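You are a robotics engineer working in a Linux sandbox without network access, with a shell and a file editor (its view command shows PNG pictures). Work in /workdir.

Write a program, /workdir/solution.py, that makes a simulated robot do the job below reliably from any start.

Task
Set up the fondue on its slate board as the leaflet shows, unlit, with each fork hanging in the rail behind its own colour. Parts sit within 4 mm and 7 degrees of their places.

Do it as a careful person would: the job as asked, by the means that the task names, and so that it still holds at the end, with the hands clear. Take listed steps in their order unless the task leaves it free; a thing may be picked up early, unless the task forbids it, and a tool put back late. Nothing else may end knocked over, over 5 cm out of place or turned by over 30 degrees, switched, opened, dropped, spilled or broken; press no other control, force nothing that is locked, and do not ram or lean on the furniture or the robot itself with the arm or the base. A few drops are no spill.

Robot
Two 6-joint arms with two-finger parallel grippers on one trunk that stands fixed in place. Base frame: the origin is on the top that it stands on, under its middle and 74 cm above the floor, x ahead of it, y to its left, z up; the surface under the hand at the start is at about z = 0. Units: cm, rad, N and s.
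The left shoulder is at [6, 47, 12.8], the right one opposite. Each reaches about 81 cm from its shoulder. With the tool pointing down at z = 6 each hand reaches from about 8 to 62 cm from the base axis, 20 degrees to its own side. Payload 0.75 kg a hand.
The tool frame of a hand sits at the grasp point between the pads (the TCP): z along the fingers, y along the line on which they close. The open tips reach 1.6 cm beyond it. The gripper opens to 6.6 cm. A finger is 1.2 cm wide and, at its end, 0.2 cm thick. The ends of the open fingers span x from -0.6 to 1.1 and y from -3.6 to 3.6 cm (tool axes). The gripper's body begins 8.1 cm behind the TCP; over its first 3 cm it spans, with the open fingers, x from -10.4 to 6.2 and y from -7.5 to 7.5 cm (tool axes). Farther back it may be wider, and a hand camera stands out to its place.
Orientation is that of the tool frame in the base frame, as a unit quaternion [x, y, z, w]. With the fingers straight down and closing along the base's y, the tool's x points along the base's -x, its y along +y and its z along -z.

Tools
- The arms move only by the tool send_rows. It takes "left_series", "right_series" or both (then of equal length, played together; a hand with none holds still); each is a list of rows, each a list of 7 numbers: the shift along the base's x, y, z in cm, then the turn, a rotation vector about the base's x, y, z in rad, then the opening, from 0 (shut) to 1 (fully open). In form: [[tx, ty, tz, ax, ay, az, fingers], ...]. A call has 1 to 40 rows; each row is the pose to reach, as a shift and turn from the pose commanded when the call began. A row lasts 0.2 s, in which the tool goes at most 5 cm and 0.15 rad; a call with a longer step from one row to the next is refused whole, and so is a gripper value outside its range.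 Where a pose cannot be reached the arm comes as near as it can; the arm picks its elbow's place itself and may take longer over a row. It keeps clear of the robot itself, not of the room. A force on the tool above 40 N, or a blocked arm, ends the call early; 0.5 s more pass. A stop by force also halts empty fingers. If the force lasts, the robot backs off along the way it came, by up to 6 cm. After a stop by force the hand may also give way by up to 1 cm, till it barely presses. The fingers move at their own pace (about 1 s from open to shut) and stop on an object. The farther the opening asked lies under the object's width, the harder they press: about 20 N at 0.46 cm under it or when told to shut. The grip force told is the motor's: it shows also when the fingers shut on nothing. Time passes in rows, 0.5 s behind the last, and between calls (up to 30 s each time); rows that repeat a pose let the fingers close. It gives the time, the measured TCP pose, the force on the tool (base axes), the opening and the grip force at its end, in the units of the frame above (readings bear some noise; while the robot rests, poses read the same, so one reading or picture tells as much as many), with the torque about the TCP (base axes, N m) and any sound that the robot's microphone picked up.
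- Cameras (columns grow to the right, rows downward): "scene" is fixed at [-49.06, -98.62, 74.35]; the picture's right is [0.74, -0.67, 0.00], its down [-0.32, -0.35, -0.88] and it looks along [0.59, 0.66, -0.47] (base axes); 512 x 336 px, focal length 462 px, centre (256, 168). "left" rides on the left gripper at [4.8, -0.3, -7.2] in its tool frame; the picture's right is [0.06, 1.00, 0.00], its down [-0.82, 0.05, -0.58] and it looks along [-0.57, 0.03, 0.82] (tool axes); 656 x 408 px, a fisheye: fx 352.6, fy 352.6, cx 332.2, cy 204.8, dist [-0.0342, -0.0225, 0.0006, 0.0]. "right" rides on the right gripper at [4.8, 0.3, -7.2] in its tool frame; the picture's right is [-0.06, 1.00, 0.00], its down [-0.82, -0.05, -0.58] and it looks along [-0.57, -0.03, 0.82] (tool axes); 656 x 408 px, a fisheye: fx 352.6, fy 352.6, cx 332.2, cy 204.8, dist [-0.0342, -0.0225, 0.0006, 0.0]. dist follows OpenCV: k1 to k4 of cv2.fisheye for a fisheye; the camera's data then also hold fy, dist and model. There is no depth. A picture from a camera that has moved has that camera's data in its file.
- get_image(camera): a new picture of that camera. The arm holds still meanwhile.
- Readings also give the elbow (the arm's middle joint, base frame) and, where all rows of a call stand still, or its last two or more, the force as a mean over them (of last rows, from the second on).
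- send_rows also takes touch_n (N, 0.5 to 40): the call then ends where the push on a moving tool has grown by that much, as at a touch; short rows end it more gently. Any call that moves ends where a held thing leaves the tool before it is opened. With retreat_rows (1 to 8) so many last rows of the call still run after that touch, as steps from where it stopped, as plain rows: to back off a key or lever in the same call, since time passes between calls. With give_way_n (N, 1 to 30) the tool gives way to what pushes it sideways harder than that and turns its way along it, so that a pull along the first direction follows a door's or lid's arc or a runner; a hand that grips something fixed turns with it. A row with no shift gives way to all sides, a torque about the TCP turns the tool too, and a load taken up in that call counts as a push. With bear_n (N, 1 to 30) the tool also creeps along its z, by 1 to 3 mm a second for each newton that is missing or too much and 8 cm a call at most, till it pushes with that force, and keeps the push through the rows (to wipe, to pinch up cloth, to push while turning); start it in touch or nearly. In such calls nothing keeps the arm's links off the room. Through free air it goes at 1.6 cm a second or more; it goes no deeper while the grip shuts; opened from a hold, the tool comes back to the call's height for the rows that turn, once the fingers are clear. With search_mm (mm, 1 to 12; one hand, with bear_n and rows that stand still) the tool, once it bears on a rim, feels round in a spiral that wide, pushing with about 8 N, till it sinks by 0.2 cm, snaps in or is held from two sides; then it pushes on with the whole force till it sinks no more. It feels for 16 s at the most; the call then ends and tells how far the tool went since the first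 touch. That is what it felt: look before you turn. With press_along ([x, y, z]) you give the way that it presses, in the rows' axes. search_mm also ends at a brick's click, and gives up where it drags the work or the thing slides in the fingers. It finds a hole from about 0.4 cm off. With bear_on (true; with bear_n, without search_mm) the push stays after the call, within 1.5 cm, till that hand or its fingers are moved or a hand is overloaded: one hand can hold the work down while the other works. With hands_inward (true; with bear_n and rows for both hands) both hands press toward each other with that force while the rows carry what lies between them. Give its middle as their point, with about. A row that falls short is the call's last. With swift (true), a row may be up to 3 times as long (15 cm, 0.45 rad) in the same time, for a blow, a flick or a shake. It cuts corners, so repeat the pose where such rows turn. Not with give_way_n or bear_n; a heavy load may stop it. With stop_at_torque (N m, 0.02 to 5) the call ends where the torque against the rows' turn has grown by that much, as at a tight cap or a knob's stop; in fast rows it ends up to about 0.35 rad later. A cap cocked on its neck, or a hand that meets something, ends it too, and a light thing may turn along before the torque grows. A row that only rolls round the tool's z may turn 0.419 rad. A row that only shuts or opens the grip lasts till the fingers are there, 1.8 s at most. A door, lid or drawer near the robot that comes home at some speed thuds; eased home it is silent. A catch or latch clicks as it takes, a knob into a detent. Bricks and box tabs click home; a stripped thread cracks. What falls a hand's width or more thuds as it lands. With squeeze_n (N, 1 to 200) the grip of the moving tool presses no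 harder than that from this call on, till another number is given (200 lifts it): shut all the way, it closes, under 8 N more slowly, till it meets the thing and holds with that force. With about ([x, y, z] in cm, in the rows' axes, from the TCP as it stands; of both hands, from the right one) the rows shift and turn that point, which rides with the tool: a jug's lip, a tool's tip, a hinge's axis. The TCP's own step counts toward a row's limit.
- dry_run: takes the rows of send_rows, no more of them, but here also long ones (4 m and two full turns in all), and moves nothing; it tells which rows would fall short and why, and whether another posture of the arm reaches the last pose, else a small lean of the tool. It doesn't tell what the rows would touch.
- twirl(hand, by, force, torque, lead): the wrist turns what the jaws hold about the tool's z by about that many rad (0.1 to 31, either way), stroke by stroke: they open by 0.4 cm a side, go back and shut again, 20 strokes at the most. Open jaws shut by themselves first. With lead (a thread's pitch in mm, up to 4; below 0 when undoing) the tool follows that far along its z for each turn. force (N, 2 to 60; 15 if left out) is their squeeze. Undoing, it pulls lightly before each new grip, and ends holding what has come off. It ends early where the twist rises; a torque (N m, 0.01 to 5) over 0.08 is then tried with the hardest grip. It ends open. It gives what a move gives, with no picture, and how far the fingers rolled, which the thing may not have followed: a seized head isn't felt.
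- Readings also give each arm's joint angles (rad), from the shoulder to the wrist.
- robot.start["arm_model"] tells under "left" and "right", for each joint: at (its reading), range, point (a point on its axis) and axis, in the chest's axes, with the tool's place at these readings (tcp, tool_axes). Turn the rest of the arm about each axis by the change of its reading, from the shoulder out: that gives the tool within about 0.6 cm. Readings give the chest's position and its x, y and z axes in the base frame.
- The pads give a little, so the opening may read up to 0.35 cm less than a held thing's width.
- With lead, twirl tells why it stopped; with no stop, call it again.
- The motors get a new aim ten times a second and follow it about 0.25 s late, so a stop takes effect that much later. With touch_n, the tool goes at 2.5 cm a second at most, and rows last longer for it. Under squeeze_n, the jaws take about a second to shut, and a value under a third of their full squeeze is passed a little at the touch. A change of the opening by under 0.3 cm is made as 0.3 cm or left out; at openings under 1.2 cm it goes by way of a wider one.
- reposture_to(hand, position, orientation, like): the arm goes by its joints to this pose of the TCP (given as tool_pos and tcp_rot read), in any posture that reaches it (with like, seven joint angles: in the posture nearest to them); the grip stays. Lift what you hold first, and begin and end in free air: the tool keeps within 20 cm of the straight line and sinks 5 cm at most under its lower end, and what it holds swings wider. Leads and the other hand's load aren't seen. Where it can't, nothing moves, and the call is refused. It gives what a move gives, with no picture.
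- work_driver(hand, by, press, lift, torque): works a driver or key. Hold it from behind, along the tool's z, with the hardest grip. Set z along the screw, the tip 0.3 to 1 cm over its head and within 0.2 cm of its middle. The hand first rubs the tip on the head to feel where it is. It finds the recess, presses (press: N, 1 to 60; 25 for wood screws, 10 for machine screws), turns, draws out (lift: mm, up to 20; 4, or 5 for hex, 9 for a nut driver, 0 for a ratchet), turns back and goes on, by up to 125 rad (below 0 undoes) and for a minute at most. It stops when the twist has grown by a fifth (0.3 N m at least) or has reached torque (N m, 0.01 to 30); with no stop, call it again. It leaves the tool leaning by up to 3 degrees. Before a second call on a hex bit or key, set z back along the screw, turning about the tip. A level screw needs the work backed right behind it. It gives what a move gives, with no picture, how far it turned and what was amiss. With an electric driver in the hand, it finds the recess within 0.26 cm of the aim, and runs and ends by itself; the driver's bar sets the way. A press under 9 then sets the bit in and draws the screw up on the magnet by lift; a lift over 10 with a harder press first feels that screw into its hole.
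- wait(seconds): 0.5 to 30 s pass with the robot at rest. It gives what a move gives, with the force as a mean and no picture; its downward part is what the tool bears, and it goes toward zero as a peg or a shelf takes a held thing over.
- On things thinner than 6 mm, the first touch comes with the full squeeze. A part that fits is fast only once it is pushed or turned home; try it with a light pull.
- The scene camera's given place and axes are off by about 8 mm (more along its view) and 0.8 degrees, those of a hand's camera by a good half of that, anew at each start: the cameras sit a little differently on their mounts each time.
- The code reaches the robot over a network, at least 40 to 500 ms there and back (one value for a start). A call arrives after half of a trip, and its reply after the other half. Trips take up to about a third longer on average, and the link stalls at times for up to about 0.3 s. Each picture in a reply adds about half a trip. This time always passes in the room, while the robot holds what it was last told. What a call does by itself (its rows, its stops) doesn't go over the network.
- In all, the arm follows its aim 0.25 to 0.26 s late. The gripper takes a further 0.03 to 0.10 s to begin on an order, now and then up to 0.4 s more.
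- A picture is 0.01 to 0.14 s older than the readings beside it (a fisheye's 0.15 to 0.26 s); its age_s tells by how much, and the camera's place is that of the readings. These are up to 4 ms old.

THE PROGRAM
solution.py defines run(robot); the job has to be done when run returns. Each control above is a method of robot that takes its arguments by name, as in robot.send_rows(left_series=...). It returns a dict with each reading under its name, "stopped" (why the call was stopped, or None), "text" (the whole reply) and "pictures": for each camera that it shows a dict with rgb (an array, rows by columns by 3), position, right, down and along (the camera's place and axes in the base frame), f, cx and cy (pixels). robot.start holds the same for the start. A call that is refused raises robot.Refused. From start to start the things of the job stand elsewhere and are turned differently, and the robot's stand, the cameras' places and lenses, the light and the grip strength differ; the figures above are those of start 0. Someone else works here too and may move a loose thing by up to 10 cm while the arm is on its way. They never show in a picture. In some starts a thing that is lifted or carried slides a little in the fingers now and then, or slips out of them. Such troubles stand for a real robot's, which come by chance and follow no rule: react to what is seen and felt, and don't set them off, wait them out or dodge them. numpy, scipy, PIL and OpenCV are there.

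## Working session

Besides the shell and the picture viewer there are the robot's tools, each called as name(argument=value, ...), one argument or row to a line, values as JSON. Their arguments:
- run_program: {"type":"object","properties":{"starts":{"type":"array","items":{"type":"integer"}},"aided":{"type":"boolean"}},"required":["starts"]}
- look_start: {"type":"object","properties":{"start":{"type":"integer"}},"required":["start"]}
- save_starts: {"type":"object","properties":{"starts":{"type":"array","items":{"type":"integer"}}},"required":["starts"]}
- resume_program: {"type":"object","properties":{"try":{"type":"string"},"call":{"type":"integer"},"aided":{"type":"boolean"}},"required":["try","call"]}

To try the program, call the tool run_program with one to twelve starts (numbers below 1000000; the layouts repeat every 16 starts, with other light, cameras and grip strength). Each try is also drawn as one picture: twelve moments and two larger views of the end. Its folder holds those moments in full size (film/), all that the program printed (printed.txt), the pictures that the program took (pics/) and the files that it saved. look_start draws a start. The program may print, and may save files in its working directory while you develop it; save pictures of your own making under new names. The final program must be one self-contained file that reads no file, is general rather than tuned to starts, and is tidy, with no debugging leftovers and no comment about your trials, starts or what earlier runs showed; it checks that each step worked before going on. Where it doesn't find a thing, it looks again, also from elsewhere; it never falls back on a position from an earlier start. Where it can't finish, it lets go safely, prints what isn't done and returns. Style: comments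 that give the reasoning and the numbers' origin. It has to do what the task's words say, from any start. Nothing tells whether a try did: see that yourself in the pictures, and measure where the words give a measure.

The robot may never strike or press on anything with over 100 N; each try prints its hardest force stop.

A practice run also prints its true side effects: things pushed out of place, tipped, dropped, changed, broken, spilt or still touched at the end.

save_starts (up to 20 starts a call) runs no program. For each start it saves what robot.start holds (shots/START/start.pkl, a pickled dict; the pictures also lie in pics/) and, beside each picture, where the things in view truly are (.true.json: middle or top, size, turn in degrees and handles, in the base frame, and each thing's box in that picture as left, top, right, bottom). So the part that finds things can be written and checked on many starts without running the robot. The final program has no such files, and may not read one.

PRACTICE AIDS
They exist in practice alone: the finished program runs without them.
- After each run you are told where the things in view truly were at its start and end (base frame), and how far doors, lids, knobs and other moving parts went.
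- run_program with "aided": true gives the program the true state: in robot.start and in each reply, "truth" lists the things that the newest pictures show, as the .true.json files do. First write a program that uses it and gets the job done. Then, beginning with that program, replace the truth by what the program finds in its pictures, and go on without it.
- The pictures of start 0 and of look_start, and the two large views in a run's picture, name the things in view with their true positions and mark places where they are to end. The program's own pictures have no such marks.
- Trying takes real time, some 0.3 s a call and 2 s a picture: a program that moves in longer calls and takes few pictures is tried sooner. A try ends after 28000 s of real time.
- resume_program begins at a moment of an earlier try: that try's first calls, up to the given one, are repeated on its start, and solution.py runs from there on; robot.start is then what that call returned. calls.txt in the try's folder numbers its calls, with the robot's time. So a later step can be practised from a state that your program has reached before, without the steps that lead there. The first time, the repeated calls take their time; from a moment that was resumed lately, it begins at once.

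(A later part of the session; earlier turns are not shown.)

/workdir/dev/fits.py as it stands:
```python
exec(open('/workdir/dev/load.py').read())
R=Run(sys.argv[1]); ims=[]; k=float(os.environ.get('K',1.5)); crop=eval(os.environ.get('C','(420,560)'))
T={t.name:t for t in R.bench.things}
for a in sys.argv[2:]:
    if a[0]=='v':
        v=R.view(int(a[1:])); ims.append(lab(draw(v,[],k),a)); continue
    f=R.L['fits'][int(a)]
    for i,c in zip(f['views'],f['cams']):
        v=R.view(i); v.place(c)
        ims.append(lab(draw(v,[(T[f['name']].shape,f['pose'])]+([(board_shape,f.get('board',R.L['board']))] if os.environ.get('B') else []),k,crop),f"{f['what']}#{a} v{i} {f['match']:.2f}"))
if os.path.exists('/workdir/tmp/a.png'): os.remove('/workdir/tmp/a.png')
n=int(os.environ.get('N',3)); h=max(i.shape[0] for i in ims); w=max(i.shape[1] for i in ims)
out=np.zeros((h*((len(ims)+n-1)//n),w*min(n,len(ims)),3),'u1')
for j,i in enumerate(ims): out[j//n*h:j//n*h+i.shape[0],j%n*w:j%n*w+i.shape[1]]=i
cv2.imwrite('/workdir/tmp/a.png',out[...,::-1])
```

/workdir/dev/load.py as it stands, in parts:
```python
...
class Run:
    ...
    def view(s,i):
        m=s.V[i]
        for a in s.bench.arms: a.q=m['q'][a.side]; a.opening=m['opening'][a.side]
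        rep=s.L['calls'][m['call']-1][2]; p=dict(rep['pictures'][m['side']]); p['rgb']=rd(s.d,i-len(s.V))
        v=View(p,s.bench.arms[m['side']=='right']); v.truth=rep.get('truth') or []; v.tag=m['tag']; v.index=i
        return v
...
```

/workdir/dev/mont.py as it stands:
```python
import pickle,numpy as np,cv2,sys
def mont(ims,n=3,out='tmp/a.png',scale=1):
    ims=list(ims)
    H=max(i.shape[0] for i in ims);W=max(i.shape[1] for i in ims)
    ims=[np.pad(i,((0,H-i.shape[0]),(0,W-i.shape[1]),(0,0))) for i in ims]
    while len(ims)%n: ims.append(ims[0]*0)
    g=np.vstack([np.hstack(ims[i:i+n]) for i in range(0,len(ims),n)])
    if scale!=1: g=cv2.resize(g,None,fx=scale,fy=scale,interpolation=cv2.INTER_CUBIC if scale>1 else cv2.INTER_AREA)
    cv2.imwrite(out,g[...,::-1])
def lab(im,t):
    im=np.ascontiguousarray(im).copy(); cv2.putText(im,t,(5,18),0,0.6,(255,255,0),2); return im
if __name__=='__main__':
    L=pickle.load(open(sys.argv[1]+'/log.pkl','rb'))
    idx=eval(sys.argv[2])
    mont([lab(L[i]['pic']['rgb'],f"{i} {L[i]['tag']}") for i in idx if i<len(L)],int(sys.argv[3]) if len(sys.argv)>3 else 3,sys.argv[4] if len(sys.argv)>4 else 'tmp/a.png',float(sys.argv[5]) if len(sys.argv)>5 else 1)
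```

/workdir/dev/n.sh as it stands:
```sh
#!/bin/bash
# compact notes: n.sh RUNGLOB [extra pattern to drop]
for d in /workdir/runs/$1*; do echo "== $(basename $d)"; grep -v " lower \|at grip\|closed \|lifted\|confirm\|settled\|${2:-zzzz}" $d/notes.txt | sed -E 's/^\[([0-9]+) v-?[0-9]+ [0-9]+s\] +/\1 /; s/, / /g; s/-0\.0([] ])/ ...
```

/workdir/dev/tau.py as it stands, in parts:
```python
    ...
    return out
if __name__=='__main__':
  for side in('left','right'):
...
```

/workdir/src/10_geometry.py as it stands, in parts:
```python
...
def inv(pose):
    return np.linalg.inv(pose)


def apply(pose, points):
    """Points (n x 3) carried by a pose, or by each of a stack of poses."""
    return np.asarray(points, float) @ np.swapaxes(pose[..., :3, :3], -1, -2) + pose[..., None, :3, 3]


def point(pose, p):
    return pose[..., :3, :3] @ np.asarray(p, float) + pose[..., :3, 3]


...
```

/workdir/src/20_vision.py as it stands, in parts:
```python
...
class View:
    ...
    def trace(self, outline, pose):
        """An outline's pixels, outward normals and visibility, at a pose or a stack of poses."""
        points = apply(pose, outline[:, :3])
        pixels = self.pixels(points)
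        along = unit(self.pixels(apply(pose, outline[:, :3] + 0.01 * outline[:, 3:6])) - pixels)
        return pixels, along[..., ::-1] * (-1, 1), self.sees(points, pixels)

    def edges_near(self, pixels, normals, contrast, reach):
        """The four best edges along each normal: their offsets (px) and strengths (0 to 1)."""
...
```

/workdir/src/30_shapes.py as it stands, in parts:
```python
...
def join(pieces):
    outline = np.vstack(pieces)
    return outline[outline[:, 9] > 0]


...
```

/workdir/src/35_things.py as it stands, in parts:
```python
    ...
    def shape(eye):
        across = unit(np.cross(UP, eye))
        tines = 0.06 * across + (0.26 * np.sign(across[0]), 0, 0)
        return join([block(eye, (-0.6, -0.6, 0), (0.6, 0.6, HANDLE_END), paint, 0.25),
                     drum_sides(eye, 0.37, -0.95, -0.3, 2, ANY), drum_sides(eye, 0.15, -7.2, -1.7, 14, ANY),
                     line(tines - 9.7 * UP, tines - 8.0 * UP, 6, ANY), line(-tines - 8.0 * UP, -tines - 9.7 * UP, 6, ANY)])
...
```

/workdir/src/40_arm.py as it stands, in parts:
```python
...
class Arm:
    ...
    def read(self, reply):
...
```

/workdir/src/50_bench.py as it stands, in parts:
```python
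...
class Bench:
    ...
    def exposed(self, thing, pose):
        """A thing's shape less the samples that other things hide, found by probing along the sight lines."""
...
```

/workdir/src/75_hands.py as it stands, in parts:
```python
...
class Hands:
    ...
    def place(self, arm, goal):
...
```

run_program(
  starts=[1,2,3,13],
  aided=true,
)

```text
start 1: the program ran to its end; ended at 1147 s after 876 calls; force stops 0; side effects: none; picture: runs/015_start1/film.png
truly, at the start (base frame, cm): fondue board middle [42.3, -3.1, 6.3], turned -92.0 degrees; burner holder middle [23.7, -11.4, 1.1], turned 31.0 degrees; fuel tin middle [13.2, -13.9, 1.6], turned 177.0 degrees; flame regulator middle [11.4, 5.8, 0.9], turned 110.0 degrees; pot stand middle [22.0, 24.5, 3.5], turned 67.0 degrees; fondue pot middle [43.5, 24.6, 3.6], turned 143.0 degrees; splash guard middle [30.2, 47.4, 1.1], turned -4.0 degrees; fondue fork middle [32.5, -37.6, 1.8], turned -87.0 degrees; fondue fork middle [31.7, -25.0, 1.8], turned -87.0 degrees; fondue fork middle [33.0, -46.0, 1.8], turned -87.0 degrees; fondue fork middle [32.0, -29.2, 1.8], turned -87.0 degrees; fondue fork middle [32.7, -41.8, 1.8], turned -87.0 degrees; fondue fork middle [32.2, -33.4, 1.8], turned -87.0 degrees; fork rest middle [33.7, -35.4, 0.8], turned -87.0 degrees; leaflet middle [69.3, -33.3, 13.3], turned -96.0 degrees
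truly, at the end (base frame, cm): fondue board middle [42.3, -3.1, 6.3], turned -92.0 degrees; burner holder middle [40.0, -3.0, 2.5], turned 104.0 degrees; fuel tin middle [40.1, -3.1, 3.4], turned 41.0 degrees; flame regulator middle [37.5, -3.0, 5.0], turned 178.0 degrees; pot stand middle [40.1, -3.0, 4.9], turned -92.0 degrees; fondue pot middle [40.0, -3.1, 11.3], turned 88.0 degrees; splash guard middle [40.1, -3.0, 15.2], turned -173.0 degrees; fondue fork middle [51.0, 6.6, 11.3], turned -92.0 degrees; fondue fork middle [50.9, 2.6, 11.3], turned -93.0 degrees; fondue fork middle [50.8, -1.3, 11.3], turned -93.0 degrees; fondue fork middle [50.7, -5.4, 11.3], turned -92.0 degrees; fondue fork middle [50.5, -9.3, 11.3], turned -92.0 degrees; fondue fork middle [50.4, -13.4, 11.3], turned -94.0 degrees; fork rest middle [33.7, -35.4, 0.8], turned -87.0 degrees
Setback: the burner holder has shifted in the fingers.
Setback: the flame regulator is not where it was.
The fondue is set up.

start 2: the program ran to its end; ended at 1391 s after 1217 calls; force stops 0; side effects: none; picture: runs/015_start2/film.png
truly, at the start (base frame, cm): fondue board middle [48.4, -1.3, 6.3], turned -2.0 degrees; burner holder middle [34.4, 19.1, 1.1], turned -102.0 degrees; fuel tin middle [17.4, 8.6, 1.6], turned -6.0 degrees; flame regulator middle [23.5, -9.4, 0.9], turned -25.0 degrees; pot stand middle [18.4, 23.1, 3.5], turned 166.0 degrees; fondue pot middle [47.9, 31.5, 3.6], turned -176.0 degrees; splash guard middle [27.5, 41.3, 1.1], turned -133.0 degrees; fondue fork middle [28.3, -37.8, 1.8], turned -68.0 degrees; fondue fork middle [23.5, -26.1, 1.8], turned -68.0 degrees; fondue fork middle [31.5, -45.6, 1.8], turned -68.0 degrees; fondue fork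 middle [25.1, -30.0, 1.8], turned -68.0 degrees; fondue fork middle [29.9, -41.7, 1.8], turned -68.0 degrees; fondue fork middle [26.7, -33.9, 1.8], turned -68.0 degrees; fork rest middle [28.7, -35.3, 0.8], turned -68.0 degrees; leaflet middle [60.9, -39.1, 13.3], turned -82.0 degrees
truly, at the end (base frame, cm): fondue board middle [48.4, -1.3, 6.3], turned -2.0 degrees; burner holder middle [48.3, -3.5, 2.5], turned -103.0 degrees; fuel tin middle [48.2, -3.5, 3.4], turned -50.0 degrees; flame regulator middle [48.2, -6.1, 5.0], turned -91.0 degrees; pot stand middle [48.3, -3.5, 4.9], turned 118.0 degrees; fondue pot middle [48.3, -3.5, 11.3], turned 177.0 degrees; splash guard middle [48.3, -3.5, 15.2], turned 20.0 degrees; fondue fork middle [38.6, 7.3, 11.3], turned 0.0 degrees; fondue fork middle [42.6, 7.3, 11.3], turned 0.0 degrees; fondue fork middle [46.6, 7.2, 11.3], turned -3.0 degrees; fondue fork middle [50.6, 7.1, 11.3], turned -3.0 degrees; fondue fork middle [54.5, 6.9, 11.3], turned -3.0 degrees; fondue fork middle [58.6, 6.8, 11.3], turned -4.0 degrees; fork rest middle [28.7, -35.3, 0.8], turned -68.0 degrees; leaflet middle [60.9, -39.1, 13.3], turned -82.0 degrees
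Setback: the left arm finds no free way.
Setback: the left arm finds no free way.
Setback: there is no clear view of the splash guard.
Setback: there is no clear view of the splash guard.
The fondue is set up.

start 3: the program ran to its end; ended at 1278 s after 884 calls; force stops 0; side effects: none; picture: runs/015_start3/film.png
truly, at the start (base frame, cm): fondue board middle [36.2, 0.8, 6.3], turned -95.0 degrees; burner holder middle [32.3, 22.3, 1.1], turned 112.0 degrees; fuel tin middle [12.9, 11.4, 1.6], turned -114.0 degrees; flame regulator middle [15.5, -2.5, 0.9], turned -112.0 degrees; pot stand middle [10.2, 27.4, 3.5], turned -143.0 degrees; fondue pot middle [53.5, 31.0, 3.6], turned 46.0 degrees; splash guard middle [29.9, 42.5, 1.1], turned 99.0 degrees; fondue fork middle [36.9, -32.9, 1.8], turned -90.0 degrees; fondue fork middle [36.9, -20.3, 1.8], turned -90.0 degrees; fondue fork middle [36.9, -41.3, 1.8], turned -90.0 degrees; fondue fork middle [36.9, -24.5, 1.8], turned -90.0 degrees; fondue fork middle [36.9, -37.1, 1.8], turned -90.0 degrees; fondue fork middle [36.9, -28.7, 1.8], turned -90.0 degrees; fork rest middle [38.2, -30.8, 0.8], turned -90.0 degrees; leaflet middle [65.0, -31.6, 13.3], turned -86.0 degrees
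truly, at the end (base frame, cm): fondue board middle [36.2, 0.8, 6.3], turned -95.0 degrees; burner holder middle [34.1, 1.0, 2.5], turned -149.0 degrees; fuel tin middle [34.0, 1.0, 3.4], turned 15.0 degrees; flame regulator middle [31.5, 1.2, 5.0], turned 175.0 degrees; pot stand middle [34.0, 1.0, 4.9], turned 25.0 degrees; fondue pot middle [33.9, 1.1, 11.3], turned 83.0 degrees; splash guard middle [33.8, 1.1, 15.2], turned -87.0 degrees; fondue fork middle [45.5, 9.9, 11.3], turned -99.0 degrees; fondue fork middle [45.1, 5.9, 11.3], turned -97.0 degrees; fondue fork middle [44.8, 2.0, 11.3], turned -97.0 degrees; fondue fork middle [44.3, -2.0, 11.3], turned -97.0 degrees; fondue fork middle [44.1, -6.0, 11.3], turned -94.0 degrees; fondue fork middle [43.6, -10.0, 11.3], turned -94.0 degrees; fork rest middle [38.2, -30.8, 0.8], turned -90.0 degrees
The fondue is set up.

start 13: the program ran to its end; ended at 1730 s after 1245 calls; force stops 0; side effects: none; picture: runs/015_start13/film.png
truly, at the start (base frame, cm): fondue board middle [46.8, -1.2, 6.3], turned -174.0 degrees; burner holder middle [25.0, -3.7, 1.1], turned -98.0 degrees; fuel tin middle [21.1, 18.6, 1.6], turned 103.0 degrees; flame regulator middle [14.2, 3.0, 0.9], turned -110.0 degrees; pot stand middle [33.9, 21.9, 3.5], turned 119.0 degrees; fondue pot middle [52.9, 22.9, 3.6], turned -65.0 degrees; splash guard middle [28.2, 39.9, 1.1], turned 103.0 degrees; fondue fork middle [26.5, -33.0, 1.8], turned -85.0 degrees; fondue fork middle [25.3, -20.4, 1.8], turned -85.0 degrees; fondue fork middle [27.3, -41.3, 1.8], turned -85.0 degrees; fondue fork middle [25.7, -24.6, 1.8], turned -85.0 degrees; fondue fork middle [26.9, -37.2, 1.8], turned -85.0 degrees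; fondue fork middle [26.1, -28.8, 1.8], turned -85.0 degrees; fork rest middle [27.6, -30.8, 0.8], turned -85.0 degrees; leaflet middle [57.3, -40.1, 13.3], turned -90.0 degrees
truly, at the end (base frame, cm): fondue board middle [46.8, -1.2, 6.3], turned -174.0 degrees; burner holder middle [46.5, 1.0, 2.5], turned -61.0 degrees; flame regulator middle [46.3, 3.6, 5.0], turned 96.0 degrees; pot stand middle [46.6, 1.0, 4.9], turned 66.0 degrees; fondue pot middle [46.7, 1.0, 11.3], turned 6.0 degrees; splash guard middle [22.7, 0.1, 1.1], turned -166.0 degrees; fondue fork middle [57.7, -8.4, 11.3], turned 4.0 degrees; fondue fork middle [53.6, -8.9, 11.3], turned 3.0 degrees; fondue fork middle [49.6, -9.4, 11.3], turned 7.0 degrees; fondue fork middle [45.7, -9.8, 11.3], turned 5.0 degrees; fondue fork middle [41.8, -10.2, 11.3], turned 8.0 degrees; fondue fork middle [37.7, -10.7, 11.3], turned 5.0 degrees; fork rest middle [27.6, -30.8, 0.8], turned -85.0 degrees; leaflet middle [57.3, -40.1, 13.3], turned -90.0 degrees
Setback: the flame regulator has slipped out.
Setback: there is no clear view of the splash guard.
Setback: there is no clear view of the splash guard.
Setback: the splash guard has slipped out.
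Setback: the splash guard is not where it was.
Setback: there is no clear view of the splash guard.
Setback: there is no clear view of the splash guard.
Not in place: splash guard.
```

```bash
cd /workdir; ls runs/015_start13; dev/n.sh 015_start13 | sed -n '/burner holder/,$p' | grep -v "inspect"
```

```text
calls.txt
film
film.png
log.pkl
notes.txt
pics
printed.txt
solution.py
695 MOVE burner holder left 1.711 tilt 18.0 0 [0 -2.2 1.4]
724 register#67 108 .62  turn [0 0 0] nose [.01 .01 -.03]
724 hold#68 87 .95  turn [0 0 0] nose [.01 -.01 .1]
740 lowered .191 .141 TRUE [.07 -2.22 2.7] 113
750 placed [0 0 0 -.01 .02 .1] TRUE [-.03 -2.21 2.5] 113
750 MOVE fuel tin left 1.562 tilt 24.0 0 [0 -2.2 1.8]
775 hold#72 166 .92  turn [0 0 0] nose [.01 0 .06]
788 lowered .056 .056 TRUE [.07 -2.22 3.4] -166
798 placed [.02 0 0 -.04 .13 .03] TRUE [-.03 -2.21 3.4] -166
798 MOVE flame regulator left 2.858 tilt 24.0 0 [0 -2.2 4.1]
820 STOP stopped in row 1 (left hand): the held thing left the tool; the commanded pose is now the measured one t: 1144.1 | left_tool_pos: [
820 TROUBLE the flame regulator has slipped out
829 search flame regulator#76 328 .91 .91 turn [0 .01 .03] nose [-.81 1.66 -3.71]
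829 MOVE flame regulator left 2.767 tilt 24.0 0 [0 -2.2 4.1]
858 hold#79 243 .76  turn [-.03 -.06 .02] nose [.11 -.04 -.03]
865 lowered .024 .024 TRUE [0 -4.83 5.0] -90
875 placed [-.02 0 0 .02 0 -.02] TRUE [0 -4.83 5.0] -90
875 MOVE pot stand left 1.513 tilt 18.0 0 [0 -2.2 1.4]
905 register#83 16 .62  turn [0 0 0] nose [-.04 .17 .24]
905 hold#84 141 .6  turn [0 0 .07] nose [.26 .06 -.02]
923 lowered .022 .022 TRUE [-.03 -2.21 4.9] -119
933 placed [-.01 0 0 -.01 -.06 -.03] TRUE [-.03 -2.21 4.9] -119
933 MOVE fondue pot left 1.869 tilt 24.0 0 [0 -2.2 7.7]
964 register#88 14 .29  turn [0 0 0] nose [.06 -.13 .04]
964 hold#89 180 .48  turn [.1 .04 -.05] nose [.17 .58 -.65]
971 register#90 16 .44  turn [0 0 0] nose [.04 0 -.04]
971 hold#91 141 .5  turn [-.01 -.04 -.06] nose [.12 -.31 .03]
984 lowered .226 .222 TRUE [.14 -2.53 11.4] -179
994 placed [-.02 -.01 .1 -.06 .19 .15] TRUE [.05 -2.42 11.3] -179
994 MOVE fondue pot left 1.882 tilt 24.0 0 [0 -2.2 7.7]
1028 register#95 22 .55  turn [0 0 0] nose [.03 .02 -.02]
1028 hold#96 171 .54  turn [.04 0 .03] nose [-.18 .12 -.28]
1034 lowered .131 .131 TRUE [-.13 -2.2 11.3] -180
1044 register#97 61 .61  turn [0 0 0] nose [.04 .02 -.04]
1044 placed [-.02 0 0 .01 -.03 .12] TRUE [-.13 -2.2 11.3] -180
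1044 MOVE splash guard left 1.943 tilt 30 0 [0 -2.2 14.1]
1073 register#101 46 .67  turn [0 0 0] nose [.08 -.05 -.01]
1073 register#102 14 .5  turn [0 0 0] nose [-.01 .1 -.1]
1073 TROUBLE there is no clear view of the splash guard
1083 register#103 45 .58  turn [0 0 0] nose [-.05 -.06 -.02]
1083 register#104 13 .54  turn [0 0 0] nose [.02 .13 -.05]
1083 TROUBLE there is no clear view of the splash guard
1107 register#105 38 1.0  turn [0 0 0] nose [-.2 -.01 -.09]
1107 placed [0 -.01 0 .65 -.19 .06] TRUE [23.44 -4.68 1.1] 9
1107 MOVE splash guard left 2.529 tilt 36.0 0 [0 -2.2 14.1]
1125 STOP stopped in row 5 (left hand): the held thing left the tool; the commanded pose is now the measured one t: 1553.3 | left_tool_pos: 
1125 TROUBLE the splash guard has slipped out
1134 search splash guard#109 58 .66 .66 turn [-.01 -.02 1.69] nose [23.51 .44 2.73]
1134 MOVE splash guard left 2.575 tilt 36.0 0 [0 -2.2 14.1]
1139 TROUBLE the splash guard is not where it was
1182 search splash guard#115 272 .87 .87 turn [-.01 -.01 3.03] nose [-23.01 1.09 -14.07]
1182 MOVE splash guard left 2.415 tilt 30 0 [0 -2.2 14.1]
1210 register#118 45 .58  turn [0 0 0] nose [.03 -.04 -.05]
1210 register#119 39 .33  turn [0 0 0] nose [.02 0 -.01]
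1210 TROUBLE there is no clear view of the splash guard
1220 register#120 44 .59  turn [0 0 0] nose [-.01 -.07 .01]
1220 register#121 59 .69  turn [0 0 0] nose [.02 .03 -.02]
1220 TROUBLE there is no clear view of the splash guard
1243 register#122 12 1.0  turn [0 0 0] nose [.02 .03 -.03]
1243 register#123 38 .97  turn [0 0 0] nose [-.18 -.01 -.1]
1243 placed [0 0 0 -.1 -.11 .03] TRUE [23.83 -3.81 1.1] 8
1245 cpu 59.895
```

View /workdir/runs/015_start1/film.png

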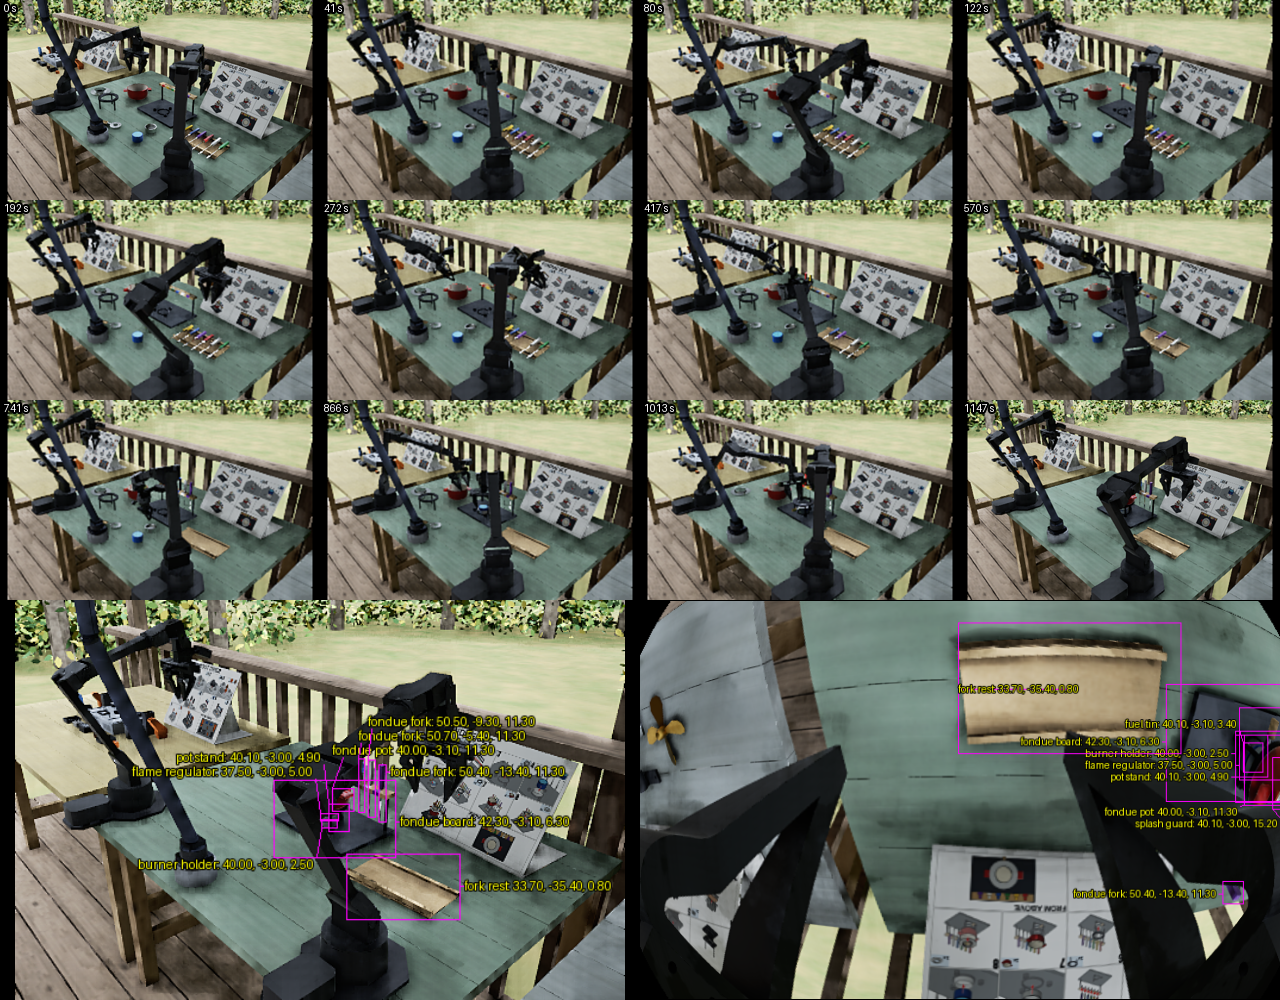

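```bash
cd /workdir && dev/n.sh 015_start1 "inspect\|register" | sed -n '/start1$/,/start13/p' | sed -n '/burner holder/,$p' | head -32; dev/n.sh 015_start2 "inspect\|register" | grep -B4 -A3 "no free way" | head -30; grep -c lowered runs/015*/notes.txt; grep -c placed runs/015*/notes.txt
```

```text
556 MOVE burner holder right 1.344 tilt 12.0 0 [0 -2.2 1.4]
583 hold#58 220 .6  turn [-.03 0 .01] nose [-.04 -.03 -2.05]
583 TROUBLE the burner holder has shifted in the fingers
595 hold#60 230 .57  turn [.07 -.03 0] nose [.13 .17 -.25]
605 lowered -.146 -.146 TRUE [.08 -2.2 4.6] -164
615 placed [0 -.02 0 0 .02 .04] TRUE [.08 -2.2 2.5] -164
615 MOVE fuel tin right 1.257 tilt 12.0 0 [0 -2.2 1.8]
641 hold#65 183 .86  turn [0 0 0] nose [.01 .01 .09]
654 lowered .058 .058 TRUE [.17 -2.1 3.4] 133
664 placed [.01 0 0 0 -.03 .01] TRUE [-.02 -2.2 3.4] 133
664 MOVE flame regulator left 1.895 tilt 24.0 0 [0 -2.2 4.1]
675 TROUBLE the flame regulator is not where it was
681 search flame regulator#70 206 1.0 1.0 turn [0 0 0] nose [-1.15 8.86 .04]
681 MOVE flame regulator left 2.108 tilt 18.0 0 [0 -2.2 4.1]
707 hold#73 253 .78  turn [0 -.01 0] nose [.03 -.04 0]
715 lowered -.036 -.036 TRUE [.07 -4.8 4.9] -90
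725 placed [-.01 .01 0 -.04 -.04 -.06] TRUE [.07 -4.8 5.0] -90
725 MOVE pot stand left 1.463 tilt 18.0 0 [0 -2.2 1.4]
757 hold#78 159 .87  turn [.01 0 -.01] nose [-.03 .04 -.06]
771 lowered .101 .101 TRUE [.08 -2.3 5.1] 0
781 placed [0 0 0 -.05 -.03 -.05] TRUE [-.02 -2.2 4.9] 0
781 MOVE fondue pot left 1.734 tilt 24.0 0 [0 -2.2 7.7]
807 hold#83 212 .48  turn [.02 -.04 -.03] nose [.2 .09 -.33]
815 lowered .141 .141 TRUE [.08 -2.2 11.4] 179
825 placed [-.01 0 .01 -.07 .11 .08] TRUE [.08 -2.3 11.3] -180
825 MOVE splash guard left 1.813 tilt 30 0 [0 -2.2 14.1]
852 hold#88 110 .84  turn [0 -.01 .02] nose [.04 -.18 .05]
864 lowered .02 .02 TRUE [-.02 -2.2 15.2] -81
874 placed [0 .01 0 .05 -.03 .01] TRUE [-.02 -2.2 15.2] -81
876 cpu 49.907
== 015_start13
887 hold#80 259 .79  turn [0 0 .01] nose [.03 .07 .02]
900 lowered -.049 -.049 TRUE [-.03 -4.8 4.9] -89
910 placed [0 0 0 -.01 -.03 -.02] TRUE [-.03 -4.8 5.0] -89
910 MOVE pot stand left 2.778 tilt 30 0 [0 -2.2 1.4]
928 TROUBLE the left arm finds no free way
928 TROUBLE the left arm finds no free way
947 placed [0 0 .02 .05 .35 -.03] TRUE [-30.83 23.24 3.5] -178
947 MOVE pot stand right 3.374 tilt 42.0 0 [0 -2.2 1.4]
975 hold#89 151 .91  turn [0 -.01 0] nose [.02 -.09 -.01]
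runs/015_start1/notes.txt:13
runs/015_start13/notes.txt:15
runs/015_start2/notes.txt:17
runs/015_start3/notes.txt:14
runs/015_start1/notes.txt:13
runs/015_start13/notes.txt:17
runs/015_start2/notes.txt:19
runs/015_start3/notes.txt:13
```

```bash
cd /workdir && K=1.6 C="(650,520)" N=3 python3 dev/fits.py runs/015_start13 91 92 98
```

```text
(no output)
```

View /workdir/tmp/a.png

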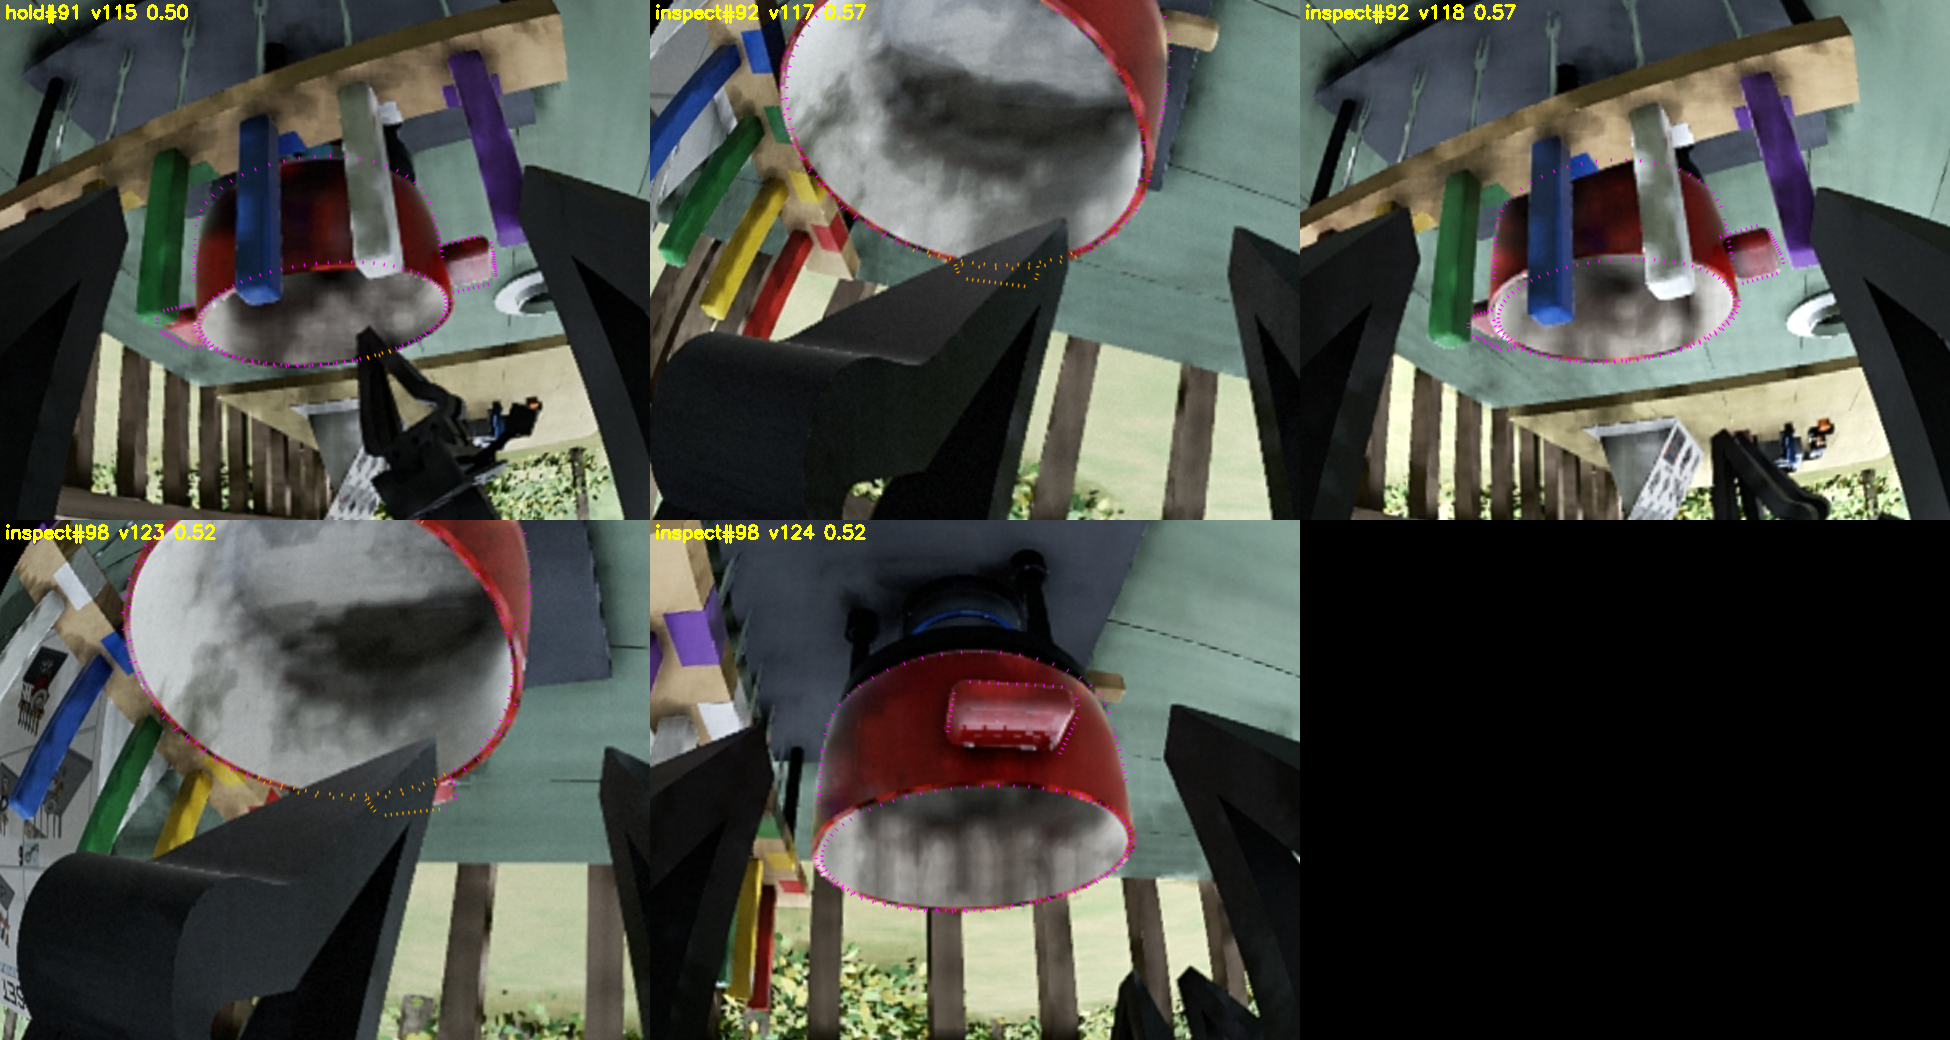

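```bash
cd /workdir && cat > dev/groups.py <<'E'
exec(open('/workdir/dev/load.py').read())
def cases(pattern,name,kinds=('hold','inspect','confirm')):
    out=[]
    for d in sorted(glob.glob('/workdir/runs/'+pattern)):
        R=Run(d)
        for k,f in enumerate(R.L['fits']):
            if f['name']==name and f['what'].split()[0] in kinds and f['views']:
                vs=[]
                for i,c in zip(f['views'],f['cams']): v=R.view(i); v.place(c); vs.append(v)
                b=copy.copy(R.bench); b.things=[copy.copy(t) for t in b.things]; b.board=b.things[0]; b.parts=b.things[3:]
                for t in b.things: t.pose=f['poses'][t.name]
                out.append(dict(f,views=vs,bench=b,thing=[t for t in b.things if t.name==name][0],id=f'{d[14:]}#{k}'))
    return out
def residuals(shape,pose,v):
    o=shape(point(inv(pose),v.eye)); px,n,seen=v.trace(o,pose); o,px,n=o[seen],px[seen],n[seen]
    if len(o)<4: return np.zeros((0,13))
    off,st=v.edges_near(px,n,o[:,6:9],4); j=(st*np.exp(-.5*(off/2.5)**2)).argmax(1); r=np.arange(len(o))
    return np.c_[o,off[r,j],off[r,j]*np.linalg.norm(apply(pose,o[:,:3])-v.eye,axis=1)/352,st[r,j]]
if __name__=='__main__':
    C=cases('015*','fondue pot')
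    for kind in('confirm','hold','inspect'):
      for near in (1,0):
        A=[residuals(c['bench'].exposed(c['thing'],c['pose']),c['pose'],v) for c in C if c['what']==kind for v in c['views'] if (np.linalg.norm(v.eye-point(c['pose'],(0,0,7)))<17)==near]
        if not A: continue
        A=np.vstack(A); r=np.hypot(A[:,0],A[:,1]); z=A[:,2]
        G=dict(inner=(r<6.15)&(z>7),outer=(r>6.2)&(z>7),foot=z<1.8,side=(z>2)&(z<5.1),lug=r>6.45)
        print(kind,near,' | '.join(f'{g} n{m.sum()} st{A[m,12].mean():.2f} ok{np.mean((A[m,12]>.3)&(abs(A[m,10])<1)):.2f} {np.median(A[m,11]):+.2f}~{A[m,11].std():.2f}' for g,m in G.items() if m.any()))
E
OMP_NUM_THREADS=1 python3 dev/groups.py; K=3 C="(1000,900)" N=2 python3 dev/fits.py runs/015_start1 83
```

```text
confirm 1 inner n557 st0.73 ok0.71 -0.00~0.07 | outer n241 st0.73 ok0.48 +0.04~0.08 | foot n44 st0.26 ok0.11 -0.05~0.08 | side n101 st0.46 ok0.52 -0.01~0.08 | lug n145 st0.73 ok0.51 -0.01~0.12
hold 1 inner n20 st0.66 ok0.65 +0.02~0.03 | outer n6 st0.60 ok0.00 +0.09~0.01 | foot n4 st0.06 ok0.00 -0.05~0.02 | side n7 st0.48 ok0.57 +0.01~0.07 | lug n17 st0.75 ok0.94 -0.00~0.01
hold 0 inner n401 st0.58 ok0.50 +0.00~0.14 | outer n165 st0.31 ok0.08 +0.11~0.17 | foot n110 st0.54 ok0.36 -0.05~0.10 | side n84 st0.58 ok0.67 +0.02~0.10 | lug n167 st0.52 ok0.36 -0.02~0.13
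inspect 1 inner n95 st0.74 ok0.60 +0.00~0.09 | outer n52 st0.66 ok0.29 +0.06~0.11 | foot n7 st0.29 ok0.14 -0.00~0.07 | side n16 st0.64 ok0.00 +0.15~0.11 | lug n38 st0.82 ok0.53 -0.03~0.14
inspect 0 inner n493 st0.61 ok0.41 -0.01~0.15 | outer n215 st0.49 ok0.40 +0.07~0.12 | foot n110 st0.56 ok0.39 -0.03~0.11 | side n96 st0.56 ok0.47 +0.01~0.11 | lug n163 st0.47 ok0.43 -0.02~0.18
```

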